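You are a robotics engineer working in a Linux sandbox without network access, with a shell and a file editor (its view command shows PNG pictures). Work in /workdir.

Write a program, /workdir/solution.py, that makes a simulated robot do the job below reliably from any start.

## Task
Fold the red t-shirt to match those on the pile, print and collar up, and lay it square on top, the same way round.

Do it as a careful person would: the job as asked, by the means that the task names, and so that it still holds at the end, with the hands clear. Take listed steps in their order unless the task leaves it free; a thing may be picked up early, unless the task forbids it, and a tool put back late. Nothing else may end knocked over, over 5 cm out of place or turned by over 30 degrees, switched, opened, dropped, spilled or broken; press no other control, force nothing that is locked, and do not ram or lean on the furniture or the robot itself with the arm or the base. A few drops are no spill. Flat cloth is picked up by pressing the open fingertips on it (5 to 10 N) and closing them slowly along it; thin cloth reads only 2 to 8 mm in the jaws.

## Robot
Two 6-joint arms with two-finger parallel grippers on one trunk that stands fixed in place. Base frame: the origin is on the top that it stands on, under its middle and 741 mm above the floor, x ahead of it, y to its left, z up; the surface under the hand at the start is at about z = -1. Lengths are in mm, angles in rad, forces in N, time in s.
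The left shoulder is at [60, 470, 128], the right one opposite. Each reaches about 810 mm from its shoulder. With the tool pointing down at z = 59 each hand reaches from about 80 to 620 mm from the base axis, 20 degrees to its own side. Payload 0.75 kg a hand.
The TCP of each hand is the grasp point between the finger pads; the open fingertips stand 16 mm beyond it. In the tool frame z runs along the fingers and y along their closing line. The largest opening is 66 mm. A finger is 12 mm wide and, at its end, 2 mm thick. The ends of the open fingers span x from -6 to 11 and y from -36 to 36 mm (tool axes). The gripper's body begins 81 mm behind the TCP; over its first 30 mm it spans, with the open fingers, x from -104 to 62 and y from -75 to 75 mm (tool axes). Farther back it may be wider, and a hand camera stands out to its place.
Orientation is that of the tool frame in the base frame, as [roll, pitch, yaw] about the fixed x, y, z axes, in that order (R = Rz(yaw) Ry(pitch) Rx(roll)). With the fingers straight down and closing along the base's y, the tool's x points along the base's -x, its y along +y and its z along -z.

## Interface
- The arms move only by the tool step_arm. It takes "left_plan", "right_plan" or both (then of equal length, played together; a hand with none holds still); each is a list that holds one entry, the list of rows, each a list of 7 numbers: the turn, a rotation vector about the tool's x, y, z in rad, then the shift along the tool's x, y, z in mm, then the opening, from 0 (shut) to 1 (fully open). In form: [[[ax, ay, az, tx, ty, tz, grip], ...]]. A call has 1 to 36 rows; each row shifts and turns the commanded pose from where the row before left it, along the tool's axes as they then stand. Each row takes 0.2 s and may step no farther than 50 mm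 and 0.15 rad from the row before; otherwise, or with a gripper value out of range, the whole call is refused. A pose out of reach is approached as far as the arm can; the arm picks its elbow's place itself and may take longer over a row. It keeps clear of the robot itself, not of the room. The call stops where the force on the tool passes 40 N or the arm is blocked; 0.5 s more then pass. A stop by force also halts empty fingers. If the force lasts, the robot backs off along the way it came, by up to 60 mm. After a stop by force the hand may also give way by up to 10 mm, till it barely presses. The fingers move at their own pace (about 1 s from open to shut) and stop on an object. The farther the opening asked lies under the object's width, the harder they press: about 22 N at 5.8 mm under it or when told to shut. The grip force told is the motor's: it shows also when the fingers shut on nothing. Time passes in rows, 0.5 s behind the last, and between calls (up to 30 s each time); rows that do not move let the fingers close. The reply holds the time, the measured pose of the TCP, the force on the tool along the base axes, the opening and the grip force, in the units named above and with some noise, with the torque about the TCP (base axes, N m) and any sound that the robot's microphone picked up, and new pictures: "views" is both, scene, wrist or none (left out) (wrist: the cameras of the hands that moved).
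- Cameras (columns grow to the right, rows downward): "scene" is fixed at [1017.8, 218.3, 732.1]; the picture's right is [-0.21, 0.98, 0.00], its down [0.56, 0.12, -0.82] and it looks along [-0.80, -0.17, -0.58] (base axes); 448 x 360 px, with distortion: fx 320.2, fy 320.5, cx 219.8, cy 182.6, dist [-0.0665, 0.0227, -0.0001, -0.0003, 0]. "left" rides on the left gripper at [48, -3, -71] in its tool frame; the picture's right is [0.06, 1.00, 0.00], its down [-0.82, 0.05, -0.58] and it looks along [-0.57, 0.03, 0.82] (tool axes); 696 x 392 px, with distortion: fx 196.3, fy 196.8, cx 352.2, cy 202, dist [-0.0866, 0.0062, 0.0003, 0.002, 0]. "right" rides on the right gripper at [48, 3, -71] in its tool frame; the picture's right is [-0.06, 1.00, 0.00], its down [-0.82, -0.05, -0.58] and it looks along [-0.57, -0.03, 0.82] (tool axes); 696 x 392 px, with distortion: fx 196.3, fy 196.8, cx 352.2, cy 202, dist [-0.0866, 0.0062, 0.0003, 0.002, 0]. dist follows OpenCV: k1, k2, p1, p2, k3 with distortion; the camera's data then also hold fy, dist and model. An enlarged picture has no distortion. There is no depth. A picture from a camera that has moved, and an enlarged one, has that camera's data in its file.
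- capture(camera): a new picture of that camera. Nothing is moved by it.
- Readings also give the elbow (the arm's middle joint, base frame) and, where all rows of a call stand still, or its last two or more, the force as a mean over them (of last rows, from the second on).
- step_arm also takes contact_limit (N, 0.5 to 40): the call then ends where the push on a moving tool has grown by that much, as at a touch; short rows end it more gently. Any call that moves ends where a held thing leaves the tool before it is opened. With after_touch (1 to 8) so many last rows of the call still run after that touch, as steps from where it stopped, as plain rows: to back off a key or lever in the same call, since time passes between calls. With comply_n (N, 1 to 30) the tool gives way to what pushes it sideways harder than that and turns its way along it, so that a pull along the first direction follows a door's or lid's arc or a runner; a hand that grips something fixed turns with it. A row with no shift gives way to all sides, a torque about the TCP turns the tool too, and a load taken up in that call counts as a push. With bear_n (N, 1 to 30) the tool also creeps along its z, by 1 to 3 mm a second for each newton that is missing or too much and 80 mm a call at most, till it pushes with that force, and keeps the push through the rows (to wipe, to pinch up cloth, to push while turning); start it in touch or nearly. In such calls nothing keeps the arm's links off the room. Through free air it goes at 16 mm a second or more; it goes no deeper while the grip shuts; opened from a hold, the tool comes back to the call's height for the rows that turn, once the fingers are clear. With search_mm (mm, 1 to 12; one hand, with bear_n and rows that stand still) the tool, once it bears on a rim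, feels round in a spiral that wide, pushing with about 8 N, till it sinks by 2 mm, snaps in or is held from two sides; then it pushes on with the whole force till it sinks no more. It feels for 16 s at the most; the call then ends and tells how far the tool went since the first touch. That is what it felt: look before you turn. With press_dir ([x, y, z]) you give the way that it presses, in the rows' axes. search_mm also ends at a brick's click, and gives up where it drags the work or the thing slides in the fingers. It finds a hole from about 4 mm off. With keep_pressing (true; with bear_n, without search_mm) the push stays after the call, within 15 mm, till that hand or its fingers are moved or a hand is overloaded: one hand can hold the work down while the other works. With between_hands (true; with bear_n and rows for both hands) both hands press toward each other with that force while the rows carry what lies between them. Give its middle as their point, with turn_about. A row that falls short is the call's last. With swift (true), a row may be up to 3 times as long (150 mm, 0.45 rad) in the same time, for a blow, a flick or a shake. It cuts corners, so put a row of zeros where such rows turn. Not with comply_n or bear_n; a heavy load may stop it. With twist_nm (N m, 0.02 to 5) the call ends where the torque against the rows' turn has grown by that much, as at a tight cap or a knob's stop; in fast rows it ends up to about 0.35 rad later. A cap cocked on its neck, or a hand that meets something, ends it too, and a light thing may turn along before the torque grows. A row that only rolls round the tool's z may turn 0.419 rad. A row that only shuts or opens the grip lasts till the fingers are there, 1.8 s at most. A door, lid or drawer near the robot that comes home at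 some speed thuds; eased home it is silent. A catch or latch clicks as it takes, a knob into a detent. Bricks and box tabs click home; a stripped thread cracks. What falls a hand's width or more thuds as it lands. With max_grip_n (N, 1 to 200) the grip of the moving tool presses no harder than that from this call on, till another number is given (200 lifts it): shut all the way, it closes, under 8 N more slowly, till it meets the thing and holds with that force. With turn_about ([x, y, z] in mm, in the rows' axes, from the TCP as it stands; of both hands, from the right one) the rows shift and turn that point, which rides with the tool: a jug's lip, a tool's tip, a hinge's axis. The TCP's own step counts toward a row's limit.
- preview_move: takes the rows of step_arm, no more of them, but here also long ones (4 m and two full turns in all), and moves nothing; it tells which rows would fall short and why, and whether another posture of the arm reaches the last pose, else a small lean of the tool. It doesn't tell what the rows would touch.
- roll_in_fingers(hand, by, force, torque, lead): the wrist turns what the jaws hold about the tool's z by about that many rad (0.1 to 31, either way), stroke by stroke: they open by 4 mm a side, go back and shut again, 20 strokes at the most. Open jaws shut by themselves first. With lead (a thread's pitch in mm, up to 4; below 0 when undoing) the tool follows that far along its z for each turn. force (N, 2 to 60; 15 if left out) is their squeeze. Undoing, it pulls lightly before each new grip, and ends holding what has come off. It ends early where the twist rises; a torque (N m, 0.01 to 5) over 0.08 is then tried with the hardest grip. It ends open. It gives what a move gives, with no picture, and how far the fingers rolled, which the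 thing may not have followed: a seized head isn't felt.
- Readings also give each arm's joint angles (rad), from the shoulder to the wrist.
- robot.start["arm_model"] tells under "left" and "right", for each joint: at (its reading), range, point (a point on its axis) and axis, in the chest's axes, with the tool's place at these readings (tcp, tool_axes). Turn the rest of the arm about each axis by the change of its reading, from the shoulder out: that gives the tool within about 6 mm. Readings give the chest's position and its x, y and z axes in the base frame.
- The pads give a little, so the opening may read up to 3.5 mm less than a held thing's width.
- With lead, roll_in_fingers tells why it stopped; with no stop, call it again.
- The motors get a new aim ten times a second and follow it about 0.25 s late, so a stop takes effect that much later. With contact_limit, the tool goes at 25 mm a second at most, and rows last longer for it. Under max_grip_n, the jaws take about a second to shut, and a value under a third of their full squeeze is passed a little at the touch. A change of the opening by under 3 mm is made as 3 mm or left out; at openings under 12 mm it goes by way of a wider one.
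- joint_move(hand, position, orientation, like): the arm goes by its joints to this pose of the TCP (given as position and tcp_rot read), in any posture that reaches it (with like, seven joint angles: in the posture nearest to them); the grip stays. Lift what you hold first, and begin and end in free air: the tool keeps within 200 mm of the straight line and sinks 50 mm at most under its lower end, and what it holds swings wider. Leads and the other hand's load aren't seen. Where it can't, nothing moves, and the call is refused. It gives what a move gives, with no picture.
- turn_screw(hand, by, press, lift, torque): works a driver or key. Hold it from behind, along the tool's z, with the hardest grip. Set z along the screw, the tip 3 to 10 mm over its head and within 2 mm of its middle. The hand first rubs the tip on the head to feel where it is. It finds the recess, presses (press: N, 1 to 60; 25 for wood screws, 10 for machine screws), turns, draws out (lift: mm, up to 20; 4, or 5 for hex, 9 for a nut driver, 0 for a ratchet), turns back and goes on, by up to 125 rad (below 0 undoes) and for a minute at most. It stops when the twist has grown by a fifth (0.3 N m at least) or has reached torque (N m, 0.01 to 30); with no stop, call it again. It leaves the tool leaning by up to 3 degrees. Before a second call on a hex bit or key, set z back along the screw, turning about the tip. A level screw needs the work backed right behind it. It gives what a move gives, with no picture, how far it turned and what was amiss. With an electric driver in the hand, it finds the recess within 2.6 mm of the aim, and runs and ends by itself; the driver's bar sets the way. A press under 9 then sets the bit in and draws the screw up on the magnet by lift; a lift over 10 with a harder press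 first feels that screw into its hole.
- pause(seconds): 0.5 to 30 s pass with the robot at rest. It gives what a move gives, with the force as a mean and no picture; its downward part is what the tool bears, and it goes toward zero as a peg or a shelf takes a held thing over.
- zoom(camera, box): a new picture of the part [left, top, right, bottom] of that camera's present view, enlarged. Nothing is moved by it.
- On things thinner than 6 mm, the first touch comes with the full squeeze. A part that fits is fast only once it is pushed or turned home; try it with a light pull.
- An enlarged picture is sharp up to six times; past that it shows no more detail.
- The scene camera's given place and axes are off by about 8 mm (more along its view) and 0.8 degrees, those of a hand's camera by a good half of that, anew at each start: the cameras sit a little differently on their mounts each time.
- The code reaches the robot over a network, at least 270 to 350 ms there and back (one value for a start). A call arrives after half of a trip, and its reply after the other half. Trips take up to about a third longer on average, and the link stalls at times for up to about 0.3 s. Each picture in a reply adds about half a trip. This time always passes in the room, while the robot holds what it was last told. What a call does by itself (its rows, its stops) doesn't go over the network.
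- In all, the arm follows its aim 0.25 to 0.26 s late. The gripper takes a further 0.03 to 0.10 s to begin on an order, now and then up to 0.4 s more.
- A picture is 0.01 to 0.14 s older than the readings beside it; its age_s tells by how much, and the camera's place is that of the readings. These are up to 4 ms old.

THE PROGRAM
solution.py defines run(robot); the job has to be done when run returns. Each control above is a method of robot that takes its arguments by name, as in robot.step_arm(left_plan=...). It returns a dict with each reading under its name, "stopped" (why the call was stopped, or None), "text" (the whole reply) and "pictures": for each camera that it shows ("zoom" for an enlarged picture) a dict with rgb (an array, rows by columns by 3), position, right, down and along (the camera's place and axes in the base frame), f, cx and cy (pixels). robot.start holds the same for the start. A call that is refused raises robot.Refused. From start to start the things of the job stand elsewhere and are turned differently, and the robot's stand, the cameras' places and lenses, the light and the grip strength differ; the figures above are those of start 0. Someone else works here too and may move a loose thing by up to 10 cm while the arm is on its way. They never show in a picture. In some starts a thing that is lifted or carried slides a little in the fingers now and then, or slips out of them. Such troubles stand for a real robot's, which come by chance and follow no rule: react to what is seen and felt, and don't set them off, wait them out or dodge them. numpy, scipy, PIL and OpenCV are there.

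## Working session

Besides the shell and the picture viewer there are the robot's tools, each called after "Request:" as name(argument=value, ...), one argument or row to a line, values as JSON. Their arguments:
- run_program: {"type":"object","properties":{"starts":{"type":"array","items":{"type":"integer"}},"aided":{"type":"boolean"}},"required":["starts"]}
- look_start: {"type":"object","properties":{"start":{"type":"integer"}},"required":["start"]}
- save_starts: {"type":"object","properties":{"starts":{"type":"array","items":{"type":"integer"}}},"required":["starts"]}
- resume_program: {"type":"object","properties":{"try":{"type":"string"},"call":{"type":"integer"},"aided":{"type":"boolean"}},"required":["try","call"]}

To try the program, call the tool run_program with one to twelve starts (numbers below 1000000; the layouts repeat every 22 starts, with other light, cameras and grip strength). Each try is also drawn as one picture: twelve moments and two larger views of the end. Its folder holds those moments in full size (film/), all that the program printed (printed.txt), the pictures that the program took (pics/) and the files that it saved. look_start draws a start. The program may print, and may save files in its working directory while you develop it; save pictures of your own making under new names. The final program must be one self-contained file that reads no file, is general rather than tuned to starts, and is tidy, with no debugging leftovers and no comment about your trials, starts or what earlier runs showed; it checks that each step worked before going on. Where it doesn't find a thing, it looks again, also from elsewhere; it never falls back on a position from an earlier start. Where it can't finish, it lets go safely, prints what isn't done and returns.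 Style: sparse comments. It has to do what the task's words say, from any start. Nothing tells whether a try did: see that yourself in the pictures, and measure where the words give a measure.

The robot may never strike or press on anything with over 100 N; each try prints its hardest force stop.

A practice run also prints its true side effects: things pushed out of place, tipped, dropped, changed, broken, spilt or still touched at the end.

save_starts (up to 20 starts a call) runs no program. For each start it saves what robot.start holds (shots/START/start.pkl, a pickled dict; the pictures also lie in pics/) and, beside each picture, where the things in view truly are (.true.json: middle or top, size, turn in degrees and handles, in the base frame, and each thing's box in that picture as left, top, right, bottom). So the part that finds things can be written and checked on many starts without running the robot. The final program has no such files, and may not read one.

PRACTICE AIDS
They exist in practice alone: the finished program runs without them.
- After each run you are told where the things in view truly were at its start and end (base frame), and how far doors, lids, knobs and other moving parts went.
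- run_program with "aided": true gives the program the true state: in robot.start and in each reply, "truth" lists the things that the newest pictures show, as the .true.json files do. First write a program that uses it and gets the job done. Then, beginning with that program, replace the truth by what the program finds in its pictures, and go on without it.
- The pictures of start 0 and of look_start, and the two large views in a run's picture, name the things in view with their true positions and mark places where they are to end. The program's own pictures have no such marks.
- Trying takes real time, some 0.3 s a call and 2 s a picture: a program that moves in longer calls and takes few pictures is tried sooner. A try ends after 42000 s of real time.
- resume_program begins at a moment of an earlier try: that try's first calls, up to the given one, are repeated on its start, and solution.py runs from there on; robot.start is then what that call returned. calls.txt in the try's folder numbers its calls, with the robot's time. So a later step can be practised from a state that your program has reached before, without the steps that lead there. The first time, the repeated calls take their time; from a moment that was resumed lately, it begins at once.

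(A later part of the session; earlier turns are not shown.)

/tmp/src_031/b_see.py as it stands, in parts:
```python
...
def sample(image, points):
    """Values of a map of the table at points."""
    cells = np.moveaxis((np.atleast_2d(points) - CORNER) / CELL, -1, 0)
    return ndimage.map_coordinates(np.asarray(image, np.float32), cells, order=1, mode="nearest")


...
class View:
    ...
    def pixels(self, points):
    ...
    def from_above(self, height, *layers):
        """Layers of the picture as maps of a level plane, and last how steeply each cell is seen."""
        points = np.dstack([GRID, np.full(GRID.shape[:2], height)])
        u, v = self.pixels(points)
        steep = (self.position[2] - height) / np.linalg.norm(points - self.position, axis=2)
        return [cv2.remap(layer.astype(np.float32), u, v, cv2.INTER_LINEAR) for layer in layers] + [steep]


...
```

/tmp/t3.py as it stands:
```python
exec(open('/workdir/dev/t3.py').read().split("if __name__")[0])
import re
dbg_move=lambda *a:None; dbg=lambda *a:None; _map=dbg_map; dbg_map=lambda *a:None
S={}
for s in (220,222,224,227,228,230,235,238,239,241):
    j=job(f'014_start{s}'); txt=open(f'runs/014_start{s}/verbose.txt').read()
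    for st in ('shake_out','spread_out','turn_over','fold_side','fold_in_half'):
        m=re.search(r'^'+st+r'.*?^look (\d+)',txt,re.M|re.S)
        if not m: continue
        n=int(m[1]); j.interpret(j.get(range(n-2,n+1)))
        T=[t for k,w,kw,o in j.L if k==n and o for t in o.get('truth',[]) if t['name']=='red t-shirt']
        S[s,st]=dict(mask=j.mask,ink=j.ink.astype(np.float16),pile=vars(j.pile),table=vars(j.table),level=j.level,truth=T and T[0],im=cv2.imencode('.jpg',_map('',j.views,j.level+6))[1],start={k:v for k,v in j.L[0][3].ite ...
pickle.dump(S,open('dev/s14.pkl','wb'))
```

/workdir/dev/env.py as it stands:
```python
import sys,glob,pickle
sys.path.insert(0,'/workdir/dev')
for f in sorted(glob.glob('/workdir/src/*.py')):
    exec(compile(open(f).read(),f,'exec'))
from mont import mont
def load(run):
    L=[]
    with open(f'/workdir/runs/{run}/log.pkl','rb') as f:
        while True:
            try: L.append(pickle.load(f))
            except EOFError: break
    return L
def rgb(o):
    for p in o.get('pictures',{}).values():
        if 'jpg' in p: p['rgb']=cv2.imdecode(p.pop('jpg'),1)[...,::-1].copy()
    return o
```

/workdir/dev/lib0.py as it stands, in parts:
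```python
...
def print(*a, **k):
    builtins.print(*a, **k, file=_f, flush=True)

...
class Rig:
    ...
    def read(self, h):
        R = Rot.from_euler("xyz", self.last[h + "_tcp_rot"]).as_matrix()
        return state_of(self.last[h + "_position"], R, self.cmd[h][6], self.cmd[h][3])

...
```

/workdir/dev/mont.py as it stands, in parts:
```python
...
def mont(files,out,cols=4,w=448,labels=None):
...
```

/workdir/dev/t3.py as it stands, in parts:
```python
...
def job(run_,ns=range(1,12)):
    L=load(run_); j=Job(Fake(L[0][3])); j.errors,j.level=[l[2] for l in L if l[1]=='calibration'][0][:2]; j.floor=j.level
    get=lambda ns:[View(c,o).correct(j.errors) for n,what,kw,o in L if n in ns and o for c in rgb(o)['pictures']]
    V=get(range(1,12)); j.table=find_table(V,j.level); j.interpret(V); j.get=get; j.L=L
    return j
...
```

View /workdir/pics/a.png

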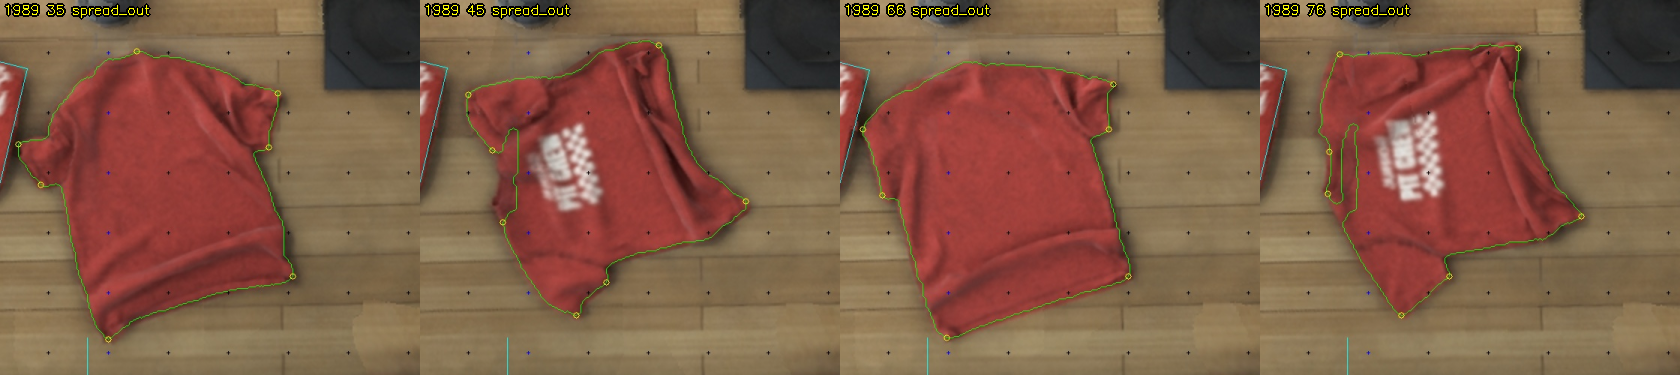

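```bash
cd /workdir && python3 dev/stages.py 031 5 380 1307 1329 1113 1157 1101 1993 && grep -h "^box\|^spread_out\|^turn_over" runs/031_start{1307,1329,1113,1157,1101,1993}/verbose.txt | grep -v "^box [23]" | cut -c1-200; sed -n 1,175p src/b_see.py
```

```text
spread_out [135.   67.5] 10.0 390 8 286
box 0 [320.  96.] 193.0 347 434 ink 0.0 far {'corner': [576.53, -20.01], 'angle': 3.41, 'width': 338.89, 'length': 459.81, 'whole': 0.0}
spread_out [420. -60.] 120.0 390 10 281
box 0 [312. 102.] 295.0 347 399 ink 9918.75 far {'corner': [385.33, 358.74], 'angle': 5.16, 'width': 333.05, 'length': 413.71, 'whole': 0.0}
turn_over -58 [240.  412.5] -102.0 51 55 448 434
box 1 [310. 167.] -98.0 284 460 ink 0.0 far {'corner': [471.1, 380.41], 'angle': -1.68, 'width': 264.35, 'length': 464.68, 'whole': 1.0}
spread_out [135.   67.5] 10.0 390 8 287
box 0 [316. 107.] 188.0 338 423 ink 0.0 far {'corner': [550.84, -26.78], 'angle': 3.28, 'whole': 0.0}
turn_over -29 [240.  412.5] -102.0 49 -20 378 416
box 0 [316. 160.] -101.0 300 463 ink 7006.25 far {'corner': [505.38, 357.45], 'angle': -1.77, 'width': 295.9, 'length': 469.83, 'whole': 1.0}
turn_over -59 [240.  412.5] -102.0 49 55 463 435
box 1 [302. 164.] -99.0 276 463 ink 0.0 far {'corner': [472.4, 372.13], 'angle': -1.72, 'width': 269.62, 'length': 478.89, 'whole': 1.0}
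spread_out [135.  75.] 10.0 390 9 287
box 0 [328.  91.] 194.0 338 423 ink 0.0 far {'corner': [577.2, -19.24], 'angle': 3.41, 'width': 339.52, 'length': 452.93, 'whole': 0.0}
spread_out [412.5 -52.5] 120.0 390 14 282
box 0 [305.  94.] 295.0 349 387 ink 9818.75 far {'corner': [372.31, 361.9], 'angle': 5.15, 'whole': 0.0}
turn_over -60 [225. 405.] -98.0 47 55 457 435
box 1 [296. 156.] -96.0 268 451 ink 0.0 far {'corner': [443.13, 365.24], 'angle': -1.68, 'width': 253.37, 'length': 459.13, 'whole': 1.0}
spread_out [142.5  45. ] 15.0 390 8 287
box 0 [327.  98.] 194.0 343 422 ink 0.0 far {'corner': [572.79, -17.44], 'angle': 3.4, 'width': 343.1, 'length': 430.27, 'whole': 0.0}
spread_out [420. -60.] 120.0 390 11 285
box 0 [311. 103.] 291.0 337 364 ink 10868.75 far {'corner': [393.36, 350.11], 'angle': 5.08, 'whole': 0.0}
turn_over -59 [225. 405.] -98.0 48 55 443 435
box 1 [315. 172.] -95.0 282 457 ink 0.0 far {'corner': [450.12, 402.83], 'angle': -1.55, 'width': 256.51, 'length': 462.43, 'whole': 1.0}
spread_out [142.5  45. ] 15.0 390 9 279
box 0 [325.  88.] 198.0 345 411 ink 0.0 far {'corner': [571.8, -9.12], 'angle': 3.45, 'width': 340.05, 'length': 427.04, 'whole': 1.0}
spread_out [420. -60.] 120.0 390 10 282
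box 0 [296. 106.] 296.0 331 380 ink 11181.25 far {'corner': [363.7, 353.48], 'angle': 5.18, 'width': 331.59, 'length': 394.1, 'whole': 0.0}
turn_over -60 [225. 405.] -98.0 48 55 456 435
box 1 [303. 166.] -96.0 269 452 ink 0.0 far {'corner': [435.63, 384.74], 'angle': -1.64, 'width': 241.92, 'length': 465.66, 'whole': 1.0}
spread_out [135.  75.] 10.0 390 9 287
box 0 [325. 105.] 191.0 338 418 ink 0.0 far {'corner': [561.64, -24.92], 'angle': 3.33, 'width': 342.43, 'length': 431.39, 'whole': 0.0}
spread_out [420.  -52.5] 120.0 390 14 284
box 0 [313. 100.] 294.0 344 394 ink 11075.0 far {'corner': [387.62, 350.11], 'angle': 5.13, 'whole': 0.0}
turn_over -60 [225. 405.] -98.0 47 55 457 435
box 1 [309. 163.] -96.0 278 463 ink 0.0 far {'corner': [461.82, 385.4], 'angle': -1.63, 'width': 267.4, 'length': 474.58, 'whole': 1.0}
# ---------------------------------------------------------------- pictures

CELL = 2.5
CORNER = np.array([-150.0, -780.0])
GRID = CORNER + CELL * np.stack(np.indices((360, 625)), axis=-1)
RIM = np.array([p for p in itertools.product(np.linspace(-0.5, 0.5, 5), repeat=2) if 0.5 in np.abs(p)])
FINGER = np.array([[x * (10.5 + 0.25 * back), y * (4 + 0.5 * back), -back] for x in (1, -1) for y in (0, 1) for back in (-1, 55)])


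def disc(radius):
    size = 2 * int(round(radius / CELL)) + 1
    return cv2.getStructuringElement(cv2.MORPH_ELLIPSE, (size, size))


def morph(mask, operation, radius):
    return cv2.morphologyEx(mask.astype(np.uint8), operation, disc(radius)) > 0


def area(mask):
    return mask.sum() * CELL ** 2


def sample(image, points):
    """Values of a map of the table at points."""
    cells = np.moveaxis((np.atleast_2d(points) - CORNER) / CELL, -1, 0)
    return ndimage.map_coordinates(np.asarray(image, np.float32), cells, order=1, mode="nearest")


def depth_in(mask):
    """Distance to the mask's border: above zero inside, below zero outside."""
    inner, outer = (cv2.distanceTransform(m.astype(np.uint8), cv2.DIST_L2, 5) for m in (mask, ~mask))
    return CELL * np.where(mask, inner - 0.5, 0.5 - outer).clip(-999, 999)


def blobs(mask, least_area):
    labels, count = ndimage.label(mask)
    areas = np.bincount(labels.ravel(), minlength=count + 1)[1:] * CELL ** 2
    return [labels == i + 1 for i in np.argsort(-areas) if areas[i] > least_area]


def outline(mask):
    contours = cv2.findContours(mask.astype(np.uint8), cv2.RETR_EXTERNAL, cv2.CHAIN_APPROX_NONE)[0]
    return CORNER + CELL * max(contours, key=len)[:, 0, ::-1]


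class View:
    """One picture, sorted into kinds of pixels, with the camera's place."""

    def __init__(self, camera, reply):
        self.data = data = reply["pictures"][camera]
        self.camera = camera
        self.given = np.array(data["position"], float), np.stack([data[k] for k in ("right", "down", "along")], axis=1)
        self.position, self.axes = self.given

        # How the camera's pose depends on the 30 errors: joints and camera mount of each hand, scene camera.
        self.effect = np.zeros((6, 30))
        if camera in HANDS:
            first = 12 * HANDS.index(camera)
            self.effect[:, first:first + 6] = joint_effect(camera, joint_readings(camera, reply), self.position)
            self.effect[:, first + 6:first + 12] = np.kron(np.eye(2), read_pose(camera, reply)[1])
        else:
            self.effect[:, 24:] = np.eye(6)

        rgb = np.asarray(data["rgb"], np.float32)
        red, green, blue = cv2.split(np.log(cv2.GaussianBlur(rgb, (0, 0), 0.8) + 8))
        redness = red - green - 0.6 * (green - blue)
        self.grey = np.log(rgb.mean(axis=2) + 5)
        self.yellow = green - blue
        self.cloth = self.ink = dyed = morph((redness > 0.33) & (red > np.log(42)), cv2.MORPH_OPEN, CELL)
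        if dyed.any():
            pale = ~dyed & (green > np.median(green[dyed]) + 0.35) & (green - blue < np.median((green - blue)[dyed]) + 0.04)
            between, patches = morph(dyed, cv2.MORPH_CLOSE, 14 * CELL), ndimage.label(pale)[0]
            enclosed = np.bincount(patches.ravel(), between.ravel()) > 0.3 * np.bincount(patches.ravel())
            self.ink = pale & (between | enclosed[patches])
            self.cloth = ndimage.binary_fill_holes(morph(dyed | self.ink, cv2.MORPH_CLOSE, CELL))
        warm = cv2.GaussianBlur(red - blue, (0, 0), 1.3) > 0.25
        self.wood = morph(warm & (abs(redness - 0.03) < 0.15) & (red > np.log(55)), cv2.MORPH_CLOSE, CELL) & ~self.cloth
        dark = morph((red < np.log(85)) & (red - blue < 0.22), cv2.MORPH_OPEN, CELL)
        dark |= morph((red < np.log(62)) & ~dyed, cv2.MORPH_OPEN, 3 * CELL)
        hidden = ndimage.binary_fill_holes(morph(dark, cv2.MORPH_DILATE, 3 * CELL)).astype(np.uint8)
        for side in (1, -1) if camera in HANDS else ():
            point, axes = read_pose(camera, reply)
            finger = point + (FINGER + [0, reply[camera + "_gripper_width"] / 2, 0]) * [1, side, 1] @ axes.T
            cv2.fillConvexPoly(hidden, cv2.convexHull(np.transpose(self.pixels(finger)).astype(np.int32)), 1)
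        self.clear = hidden == 0

    def correct(self, errors):
        change = self.effect @ errors
        self.position = self.given[0] + change[:3]
        self.axes = Rotation.from_rotvec(change[3:]).as_matrix() @ self.given[1]
        return self

    def pixels(self, points):
        local = (points - self.position) @ self.axes
        x, y = (local[..., i] / np.maximum(local[..., 2], 1e-3) for i in (0, 1))
        k1, k2, p1, p2, k3 = self.data["dist"]
        r2 = np.minimum(x * x + y * y, 9)
        scale = 1 + r2 * (k1 + r2 * (k2 + r2 * k3))
        u = self.data["cx"] + self.data["f"] * (x * scale + 2 * p1 * x * y + p2 * (r2 + 2 * x * x))
        v = self.data["cy"] + self.data["fy"] * (y * scale + 2 * p2 * x * y + p1 * (r2 + 2 * y * y))
        return [np.where(r2 < 9, w, -99).astype(np.float32) for w in (u, v)]

    def from_above(self, height, *layers):
        """Layers of the picture as maps of a level plane, and last how steeply each cell is seen."""
        points = np.dstack([GRID, np.full(GRID.shape[:2], height)])
        u, v = self.pixels(points)
        steep = (self.position[2] - height) / np.linalg.norm(points - self.position, axis=2)
        return [cv2.remap(layer.astype(np.float32), u, v, cv2.INTER_LINEAR) for layer in layers] + [steep]


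# ---------------------------------------------------------------- calibration on the table's grain

def grain(view, height):
    grey, wood, steep = view.from_above(height, view.grey, morph(view.wood, cv2.MORPH_ERODE, 2 * CELL))
    seen = morph((wood > 0.99) & (steep > 0.5), cv2.MORPH_ERODE, 8).astype(np.float32)
    fine, coarse = (cv2.GaussianBlur(grey * seen, (0, 0), s) / (cv2.GaussianBlur(seen, (0, 0), s) + 1e-6)
                    for s in (0.8, 5))
    return np.clip(fine - coarse, -0.12, 0.12) * seen, seen


def match_grain(one, other, search, half=16):
    """Yields a place in one map, the same place in the other, and a weight matrix for their difference."""
    shared = cv2.blur(one[1] * other[1], (2 * half, 2 * half))[half:-half:20, half:-half:20]
    padded = np.pad(other[0], search)
    for i, j in 20 * np.argwhere(shared > 0.8):
        size = 2 * (half + search)
        score = cv2.matchTemplate(padded[i:i + size, j:j + size], one[0][i:i + 2 * half, j:j + 2 * half],
                                  cv2.TM_CCORR_NORMED)
        a, b = np.unravel_index(score.argmax(), score.shape)
        if not 0.5 < score[a, b] < 0.999 or min(a, b) < 1 or max(a, b) >= 2 * search:
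            continue
        s = score[a - 1:a + 2, b - 1:b + 2].astype(float)
        mixed = (s[0, 2] + s[2, 0] - s[0, 0] - s[2, 2]) / 4
        curve = np.array([[2 * s[1, 1] - s[0, 1] - s[2, 1], mixed], [mixed, 2 * s[1, 1] - s[1, 0] - s[1, 2]]])
        if np.linalg.eigvalsh(curve)[0] > 2e-3:
            fine = np.linalg.solve(curve, [(s[2, 1] - s[0, 1]) / 2, (s[1, 2] - s[1, 0]) / 2]).clip(-1, 1)
            place = GRID[i + half, j + half]
            yield place, place + CELL * (fine + [a, b] - search), np.linalg.cholesky(curve / (1.05 - s[1, 1])).T


def ground_points(views, index, rays, height):
    """Where rays meet the table, and how that changes with the 30 errors and the table's height."""
    origin = np.array([v.position for v in views])[index]
    way = np.einsum("nij,nj->ni", np.array([v.axes for v in views])[index], rays)
    way *= ((height - origin[:, 2]) / way[:, 2])[:, None]
    shift = np.dstack([np.tile(np.eye(2), (len(way), 1, 1)), -way[:, :2] / way[:, 2:]])
    turn = shift @ np.stack([np.cross(e, way) for e in np.eye(3)], axis=-1)
    slope = np.dstack([shift, turn]) @ np.array([v.effect for v in views])[index]
    return (origin + way)[:, :2], np.dstack([slope, -shift[:, :, 2]])


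def calibrate(views):
    """The errors of joints and cameras, and the table's height, with which all views of the grain agree."""
    spread = np.array(([0.02] * 3 + [0.035] * 3 + [3.5] * 3 + [0.006] * 3) * 2 + [8] * 3 + [0.012] * 3 + [4.0])
    expected = np.r_[np.zeros(30), -4.0]
    x = expected.copy()
    for search, tolerances in ((22, (30, 20, 10, 10, 5, 5, 3, 3, 2)), (9, (4, 3, 2, 1, 1)), (4, (1, 1, 0.7, 0.7))):
        maps = [grain(v, x[30]) for v in views]
        found = [(a, b, (np.r_[p, x[30]] - views[a].position) @ views[a].axes,
                  (np.r_[q, x[30]] - views[b].position) @ views[b].axes, weight)
                 for a, b in itertools.combinations(range(len(views)), 2)
                 for p, q, weight in match_grain(maps[a], maps[b], search)]
        if len(found) < 100:
            break
        a, b, rays_a, rays_b, weights = (np.array(column) for column in zip(*found))
        for tolerance in tolerances:
            (p, dp), (q, dq) = ground_points(views, a, rays_a, x[30]), ground_points(views, b, rays_b, x[30])
            miss = np.einsum("nij,nj->ni", weights, p - q)
            trust = 0.15 / np.sqrt(1 + (miss ** 2).sum(axis=1) / tolerance ** 2)
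            slope = (weights @ (dp - dq) * trust[:, None, None]).reshape(-1, 31)
            x -= np.linalg.solve(slope.T @ slope + np.diag(spread ** -2),
                                 slope.T @ (miss * trust[:, None]).ravel() + (x - expected) / spread ** 2)
            for v in views:
                v.correct(x[:30])
        dbg("calibration", len(found), np.percentile(np.linalg.norm(p - q, axis=1), [25, 50, 75]).round(1), x[30].round(1))  #D
```

View /workdir/pics/a.png

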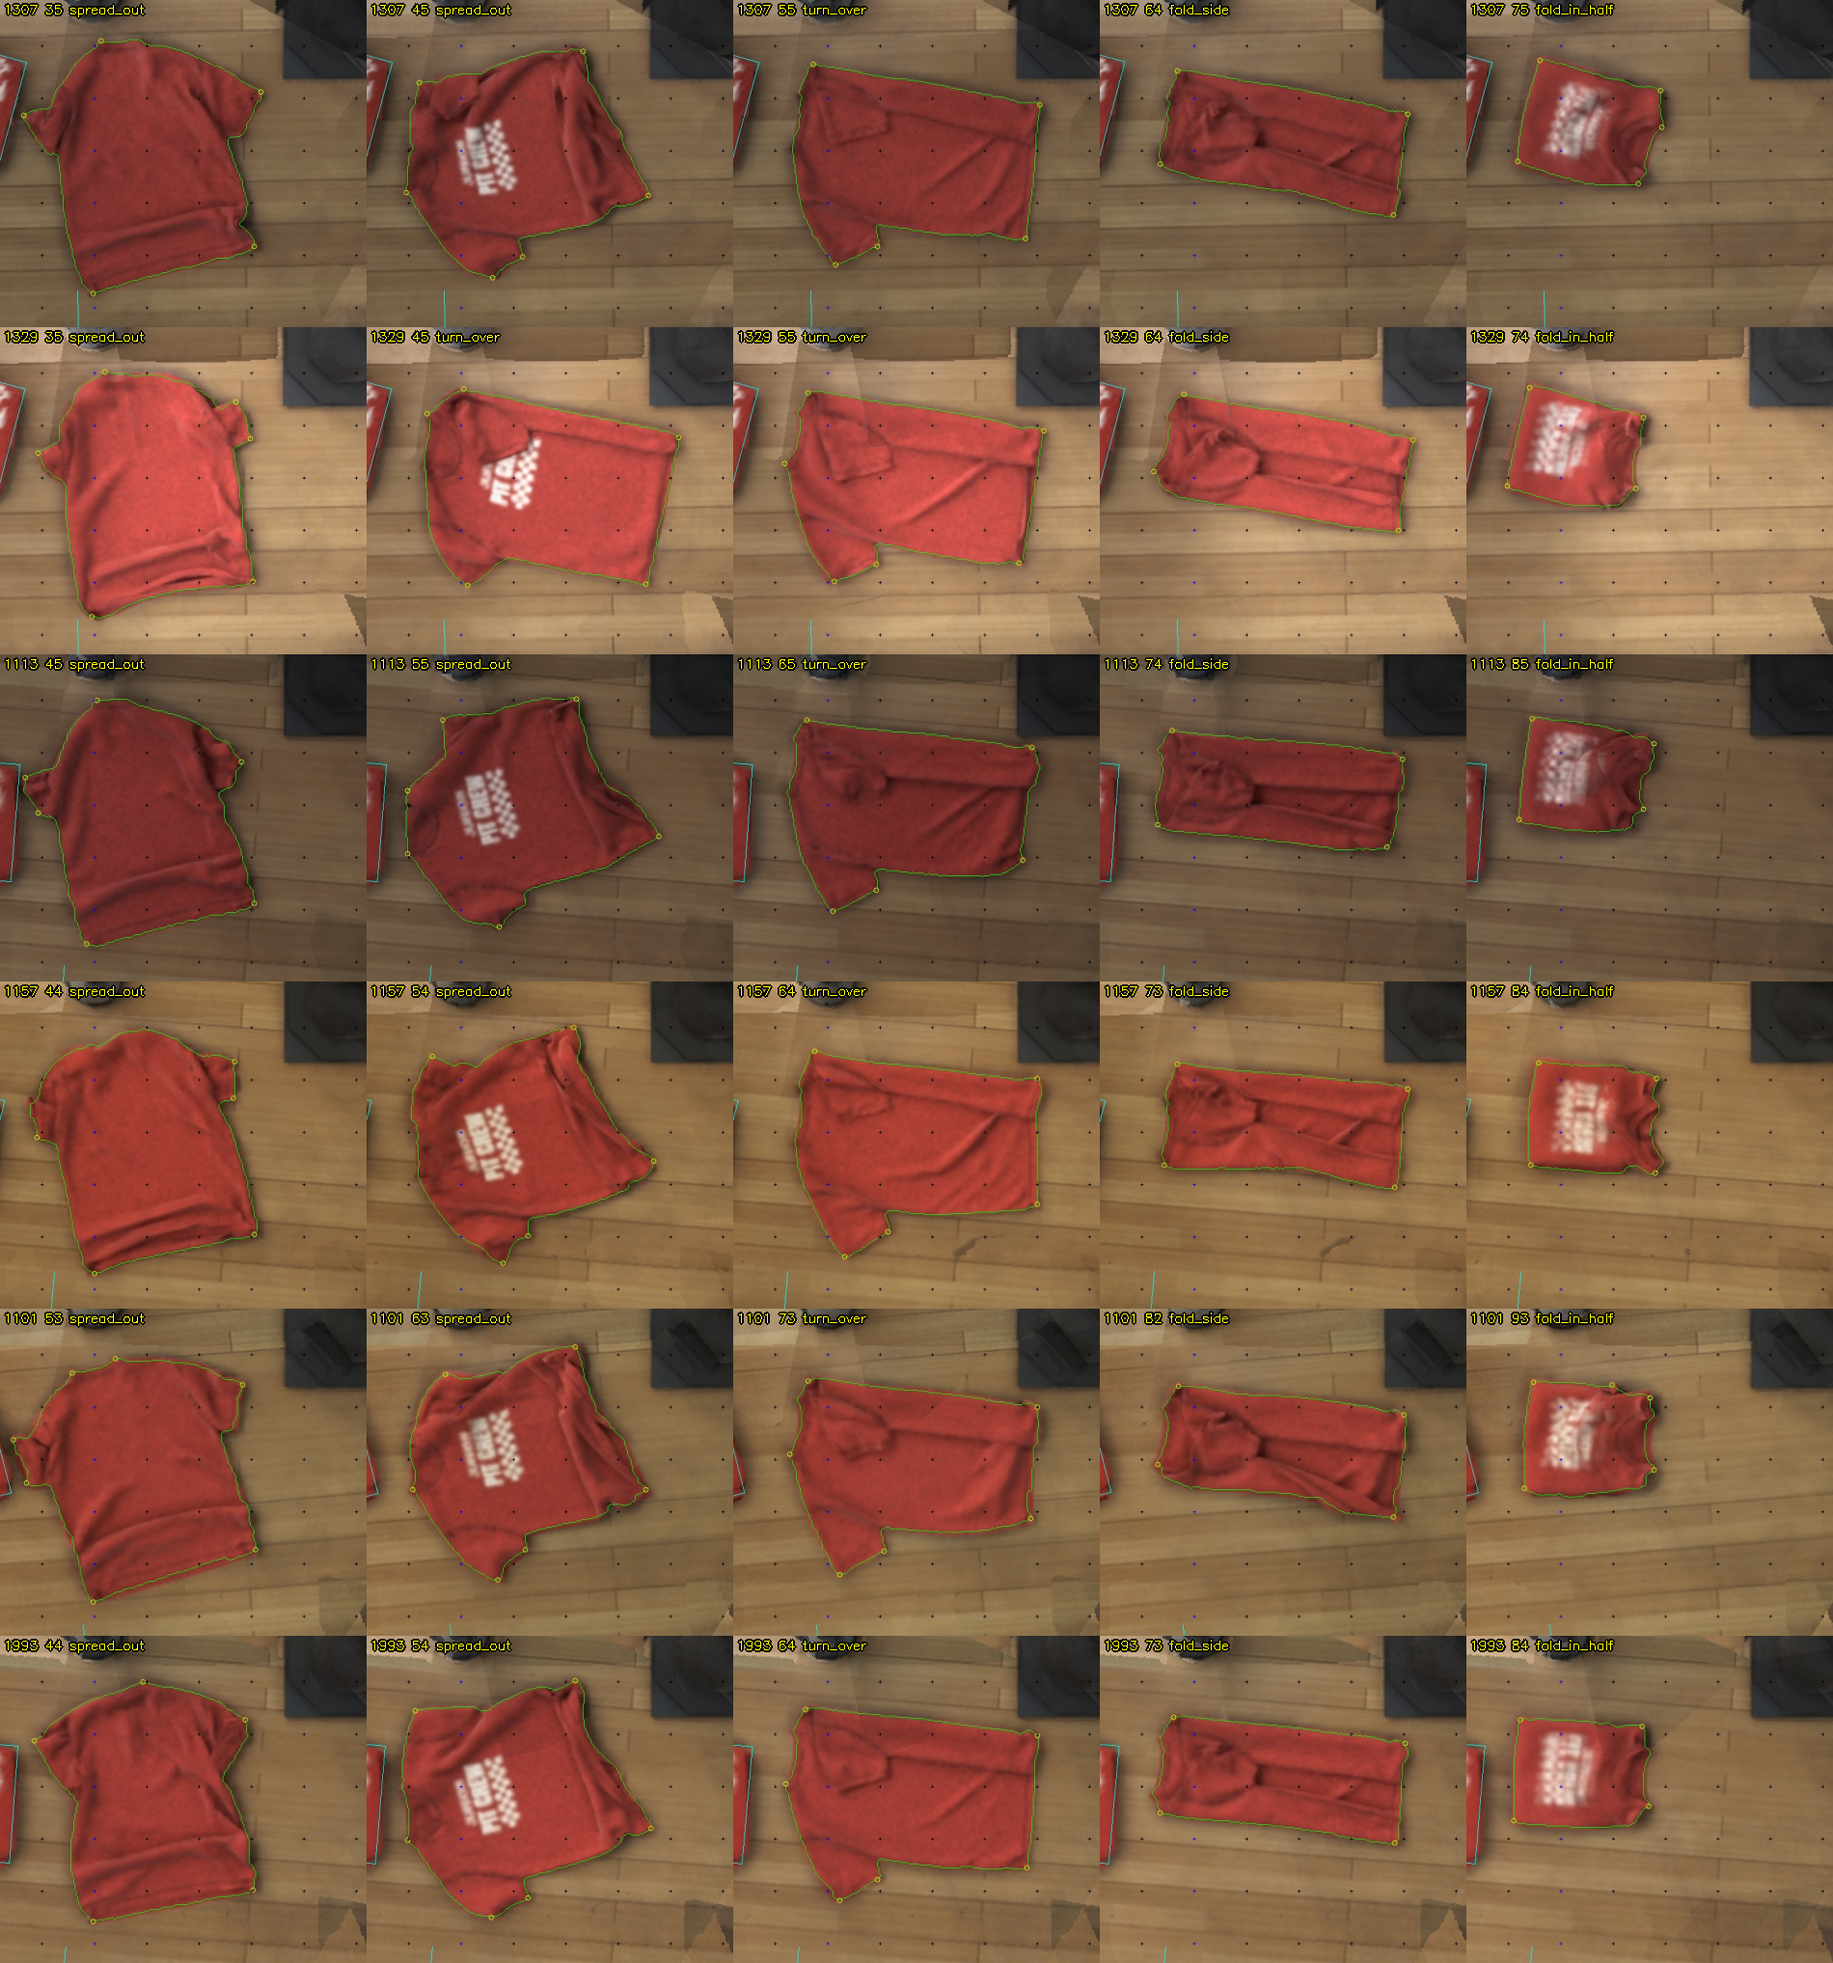

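```bash
cd /workdir && sed -n 175,399p src/b_see.py; cat dev/t3.py
```

```text
        dbg("calibration", len(found), np.percentile(np.linalg.norm(p - q, axis=1), [25, 50, 75]).round(1), x[30].round(1))  #D
    return x[:30], x[30]


# ---------------------------------------------------------------- what lies on the table

def cloth_map(views, height):
    """Cells of a level plane that no view shows to be free of cloth, and how much print each shows."""
    red, bare, white, seen = (np.zeros(GRID.shape[:2], np.float32) for _ in range(4))
    for v in views:
        inside, ink, clear, steep = v.from_above(height, v.cloth, v.ink, v.clear)
        weight = (clear > 0.99) * np.clip((steep - 0.35) / 0.3, 0, 1)
        red += weight * (inside > 0.5)
        bare += weight * (inside <= 0.5)
        white += weight * ink
        seen += weight
    cloth = morph((red > 0.2) & (bare < 0.7) & (bare < 0.5 * red), cv2.MORPH_OPEN, CELL)
    cloth = ndimage.binary_fill_holes(morph(cloth, cv2.MORPH_CLOSE, 2 * CELL))
    return cloth, white / (seen + 1e-6)


def is_missing(view, mask, height):
    """Whether a hand's camera shows bare table well inside the rim of a mask."""
    wood, steep = view.from_above(height, view.wood & view.clear)
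    bare, depth = blobs((wood > 0.9) & (steep > 0.5), 8000), depth_in(mask)
    return view.camera in HANDS and any(area(patch & (depth > 16)) > 600 for patch in bare)


class Box:
    """A rectangle on the table. Its "up" points to the collar; own coordinates are (across, up)."""

    def __init__(self, centre, angle, width=0.0, length=0.0):
        self.centre, self.angle, self.width, self.length = np.array(centre, float), angle, width, length
        self.up, self.across = heading(angle), heading(angle - np.pi / 2)

    def place(self, own):
        return self.centre + np.asarray(own) @ [self.across, self.up]

    def own(self, points):
        return (points - self.centre) @ np.transpose([self.across, self.up])

    def rim(self):
        return self.place(RIM * [self.width, self.length])

    def carried_to(self, pose):
        box = Box(pose.centre, pose.angle, self.width, self.length)
        box.height, box.mask, box.print = self.height, box.distance(GRID) < 0, box.place(self.own(self.print))
        return box

    def distance(self, points):
        beyond = abs(self.own(points)) - [self.width / 2, self.length / 2]
        return np.linalg.norm(np.maximum(beyond, 0), axis=-1) + np.minimum(beyond.max(axis=-1), 0)


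def find_table(views, height):
    """The rectangle that holds the most of the table's colour and the least of any other."""
    votes, weights = np.zeros((2, *GRID.shape[:2]), np.float32)
    middle = Box([280, 0], 0, 700, 300).distance(GRID) < 0
    for hand in HANDS:
        maps = [v.from_above(height, v.yellow, v.wood, v.clear & ~v.cloth) for v in views if v.camera == hand]
        maps = [(yellow, wood, (clear > 0.99) * (steep > 0.45) * steep ** 2) for yellow, wood, clear, steep in maps]
        usual = np.median(np.concatenate([yellow[middle & (wood * weight > 0)] for yellow, wood, weight in maps]))
        for yellow, _, weight in maps:
            votes += weight * np.clip(0.17 - abs(yellow - usual), -0.05, 0.05)
            weights += weight
    votes = (votes / (weights + 0.1) - 0.002).ravel()
    fits = []
    for angle in np.radians(np.arange(-30, 31)):
        frame = Box([0, 0], angle)
        across, ahead = (frame.own(GRID).reshape(-1, 2) // 5).astype(int).T
        front, right, left = (np.cumsum(np.bincount(index[part], votes[part])) for index, part in (
            (ahead, (ahead > 35) & (abs(across) < 100)), (across, (ahead > 35) & (ahead < 90) & (across > 0)),
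            (-across, (ahead > 35) & (ahead < 90) & (across < 0))))
        low, high = 5 * np.array([-left.argmax(), -10]), 5 * np.array([right.argmax() + 1, front.argmax() + 1])
        fits.append(Box(frame.place((low + high) / 2), angle, *(high - low)))
    return max(fits, key=lambda box: votes[((box.distance(GRID) < 0) & (GRID[..., 0] > 175)).ravel()].sum())


def is_walled(views, table, height):
    """Whether the dark skirting of a wall, rather than the floor, shows past the table's far edge."""
    inner, outer = (table.place(np.linspace([-400, table.length / 2 + d], [400, table.length / 2 + d], 41)) for d in (-25, 18))
    darker = []
    for v in views:
        grey, wood, _ = v.from_above(height, v.grey, v.wood)
        darker += list((sample(grey, outer) < sample(grey, inner) - 0.2)[(sample(wood, inner) > 0.9) & (sample(grey, outer) > 1)])
    return sum(darker) >= len(darker) / 2


def fit_box(mask, rough_angle):
    """The rectangle whose sides run along most of a mask's outline."""
    edge = outline(mask)
    best = None
    for angle in rough_angle + np.radians(np.arange(-40, 41)):
        frame = Box(edge.mean(axis=0), angle)
        own = frame.own(edge)
        bounds = np.percentile(own, [10, 90], axis=0).ravel()
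        values = own[:, [0, 1, 0, 1]]
        for _ in range(2):
            nearest = abs(values - bounds).argmin(axis=1)
            bounds = np.array([np.median(values[nearest == k, k]) if (nearest == k).any() else bounds[k] for k in range(4)])
        cost = np.log1p((abs(values - bounds).min(axis=1) / 6) ** 2).mean()
        if best is None or cost < best[0]:
            best = cost, Box(frame.place((bounds[:2] + bounds[2:]) / 2), angle, *(bounds[2:] - bounds[:2] + CELL))
    return best[1]


def print_height(views, region, table):
    """The height at which the views agree best on the print inside a region."""
    def agreement(height):
        points = np.c_[GRID[region], np.full(region.sum(), height)][None, :30000]
        ink, seen = np.array([cv2.remap(np.dstack([v.ink, v.clear]).astype(np.float32), *v.pixels(points), cv2.INTER_LINEAR)[0]
                              for v in views if v.ink.any()]).transpose(2, 0, 1)
        return np.triu(ink @ ink.T, 1).sum() / (np.triu(ink @ seen.T + seen @ ink.T, 1).sum() + 1)
    return max(table + np.arange(4, 100, 2), key=agreement) if any(v.ink.any() for v in views) else table


def print_frame(ink, region, rough_angle):
    """The middle of the print, turned so that the rows of its letters run across."""
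    points, weights = GRID[region & (ink > 0.2)], ink[region & (ink > 0.2)]

    def sharpness(angle):
        up = points @ heading(angle)
        rows = np.bincount((up - up.min() + 12).astype(int), weights, 400)
        return (ndimage.gaussian_filter1d(rows, 3, order=1) ** 2).sum()

    frame = Box(np.average(points, axis=0, weights=weights), max(rough_angle + np.radians(np.arange(-25, 26)), key=sharpness))
    low, high = np.percentile(frame.own(points)[:, 0], [3, 97])
    return Box(frame.place([(low + high) / 2, 0]), frame.angle)


def folded_top(views, blob, table, height=None, angle=None):
    """The top face of what lies folded in a blob, with its height and print, or None if it shows no print."""
    near = morph(blob, cv2.MORPH_DILATE, 15)
    height = height or print_height(views, depth_in(blob) > 0.3 * depth_in(blob).max(), table)
    ink = (cloth_map(views, height)[1] > 0.4) & near
    faces = blobs(cloth_map(views, height - 6)[0] & near, 15000)
    if area(ink) < 3000 or not faces:
        return None
    middle = GRID[ink].mean(axis=0)
    box = fit_box(faces[0], angle_of(GRID[faces[0]].mean(axis=0) - middle) if angle is None else angle)
    box.height, box.mask, box.print = height, faces[0], middle
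    return box


def tips(mask):
    """Corners that stick out of a mask, as (point, outward direction, share of a disc there that is cloth)."""
    edge = outline(mask)
    kernel = disc(45).astype(np.float32)
    share = sample(cv2.filter2D(mask.astype(np.float32), -1, kernel / kernel.sum()), edge)
    inside = GRID[mask]
    found = []
    for i in np.argsort(share):
        if share[i] < 0.42 and all(np.linalg.norm(edge[i] - t[0]) > 70 for t in found):
            near = inside[np.linalg.norm(inside - edge[i], axis=1) < 45]
            found.append((edge[i], unit(edge[i] - near.mean(axis=0)), share[i]))
    return found


class Flank:
    """One side of a spread shirt. Own coordinates run from its hem corner: (outward, toward the collar)."""

    def __init__(self, corner, angle, handed):
        self.corner, self.angle, self.handed = np.array(corner, float), angle, handed
        self.up, self.out = heading(angle), heading(angle + handed * np.pi / 2)

    def way(self, own):
        return np.asarray(own) @ [self.out, self.up]

    def place(self, own):
        return self.corner + self.way(own)

    def own(self, points):
        return (points - self.corner) @ np.transpose([self.out, self.up])


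def fit_flank(mask, rough):
    """Fits the hem and the side seam near a hem corner, and measures the shirt from there."""
    depth = depth_in(mask)
    edges = np.r_[np.linspace([0, 15], [0, 110], 16), np.linspace([-20, 0], [-190, 0], 16)]

    def moved(x):
        return Flank(rough.corner + x[:2], rough.angle + x[2] / 150, rough.handed)

    best = minimize(lambda x: np.log1p((sample(depth, moved(x).place(edges)) / 5) ** 2).mean(), np.zeros(3),
                    method="Nelder-Mead", options={"initial_simplex": 12 * np.eye(4, 3), "xatol": 0.3, "fatol": 0.01})
    flank = moved(best.x)
    out, up = flank.own(GRID[mask]).T
    flank.width = -np.median([out[abs(up - rung) < 5].min(initial=0) for rung in range(25, 100, 15)])
    flank.length = up[abs(out + 140) < 60].max(initial=0)
    misfit = np.percentile(abs(sample(depth, flank.place(edges))).reshape(2, -1), 80, axis=1).max()
    hem = abs(sample(depth, flank.place(np.linspace([-20, 0], [25 - flank.width, 0], 20)))).max()
    sleeve = area((out > 22) & (up > 120)) > 700
    flank.straight = misfit < 9 and hem < 20
    flank.whole = flank.straight and sleeve and flank.length > BODY_LENGTH - 85
    flank.doubt = misfit + abs(flank.width - BODY_WIDTH) / 5 + 8 * (not sleeve) + 20 * (np.percentile(up, 1) < -15)
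    return flank


def flanks(mask, ink):
    """Sides of a mask that may be a straight hem and seam, well away from the print, the likeliest first."""
    found = []
    for (point, outward, _), handed in itertools.product(tips(mask), (1, -1)):
        flank = fit_flank(mask, Flank(point, angle_of(outward) - handed * 0.75 * np.pi, handed))
        (out, up), printed = flank.own(GRID[mask]).T, flank.own(GRID[ink])[:, 1]
        if flank.straight and 185 < flank.width < 375 and flank.length > max(220, 490 - flank.width) and area(printed < 150) < 600:
            widths = [area(abs(up - rung) < 10) / 20 for rung in range(30, 190, 15)]
            flank.sure = (flank.doubt < 10 and np.ptp(widths) < 25 and area(printed < 190) < 100
                          and np.ptp(out) > flank.width + 80)
            found.append(flank)
    return sorted(found, key=lambda f: f.doubt)


def flank_of(mask, box, handed):
    """One side of a shirt that fills a box. Where its hem corner is untidy, the box's side stands in for it."""
    out, up = Flank(box.centre, box.angle, handed).own(GRID[mask]).T
    hem = np.percentile(up, 1)
    rough = Flank(box.place([-handed * np.percentile(out[up < hem + 130], 99), hem]), box.angle, handed)
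    rough.straight = rough.whole = False
    flank = fit_flank(mask, rough)
    return flank if flank.straight and abs(flank.angle - box.angle) < 0.25 else rough


def edge_near(mask, point):
    edge = ndimage.gaussian_filter1d(outline(mask), 4, axis=0, mode="wrap")
    return edge[np.linalg.norm(edge - point, axis=1).argmin()]
exec(open('/workdir/dev/env.py').read()); exec(open('/workdir/dev/fake.py').read())
def job(run_,ns=range(1,12)):
    L=load(run_); j=Job(Fake(L[0][3])); j.errors,j.level=[l[2] for l in L if l[1]=='calibration'][0][:2]; j.floor=j.level
    get=lambda ns:[View(c,o).correct(j.errors) for n,what,kw,o in L if n in ns and o for c in rgb(o)['pictures']]
    V=get(range(1,12)); j.table=find_table(V,j.level); j.interpret(V); j.get=get; j.L=L
    return j
if __name__=='__main__':
  dbg_move=lambda *a:None
  ims=[]
  for d in sorted(glob.glob('runs/008_*'))+sorted(glob.glob('runs/007_*')):
    j=job(d[5:]); print('==',d,[(t['centre'],t['yaw']+90) for t in j.L[11][3]['truth'] if 'fold' in t['name'] and t['centre'][2]>15]); t=time.time()
    j.feel_table(); p=j.tip_pairs()[0]
    print(j.shake_out(p) or ('draw',j.draw_in(p)), round(time.time()-t,1))
    if d[-2:] in('16','61') and '007' in d:
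        j.interpret(j.get((23,24,25)))
        for f in flanks(j.mask): print(f.corner,f.angle,f.handed,f.misfit,f.width,f.length,j.turn_over(f))
    g=j.folding_place()
    ims.append(dbg_map('',j.views,j.level+6,[j.mask],[j.pile,j.table,g.place([[-70,0],[-70,465],[-345,430],[-435,330],[-345,290],[-345,0],[0,0]])],[t[0] for t in p.values()]))
  mont(ims,'pics/a.png',4,500)
```

```bash
cd /workdir && cat > dev/q29.py <<'E'
__name__='x'
exec(open('/workdir/dev/t3.py').read())
j=job('031_start1989')
V=j.get((42,43,44,45))
pts=np.array([[250,-15],[280,-15],[320,-20],[350,-25]])
ims=[]
for v in V:
    inside,clear,steep=v.from_above(j.level+6,v.cloth,v.clear)
    print(v.camera,v.position.round(),sample(inside,pts).round(1),sample(clear,pts).round(1),sample(steep,pts).round(2))
    if ((sample(inside,pts)<.5)&(sample(clear,pts)>.99)).any():
        im=v.data['rgb'][...,::-1].copy()
        u,w=v.pixels(np.c_[pts,np.full(4,j.level+6)])
        im2=im.copy(); im2[~v.clear]=(255,0,0); im2[v.cloth&v.clear]=(0,255,0)
        for a,b in zip(u,w): cv2.circle(im,(int(a),int(b)),3,(0,255,255),1)
        ims+=[im,im2]
mont(ims,'pics/a.png',2,800)
E
python3 dev/q29.py
```

```text
look 0 area 27956.25 pile [ 209. -261.] -14.0 204 220 34 [ -2. -55.]
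right [ 368. -278.  369.] [0. 1. 1. 1.] [0. 1. 1. 1.] [0.79 0.8  0.81 0.82]
left [368. 280. 373.] [0. 1. 1. 1.] [0. 1. 1. 1.] [0.76 0.77 0.77 0.77]
right [ 162. -272.  378.] [1. 1. 1. 1.] [1.  1.  1.  0.2] [0.81 0.8  0.78 0.77]
left [160. 277. 385.] [1. 1. 1. 1.] [1. 1. 1. 0.] [0.78 0.77 0.75 0.73]
scene [-423.   -2.  968.] [0. 0. 0. 0.] [0.  0.  0.2 1. ] [0.82 0.81 0.79 0.78]
right [ 278. -196.  507.] [1. 1. 1. 1.] [1. 1. 1. 1.] [0.94 0.94 0.94 0.94]
left [272. 196. 510.] [1. 1. 1. 1.] [1. 1. 1. 1.] [0.92 0.92 0.92 0.91]
```

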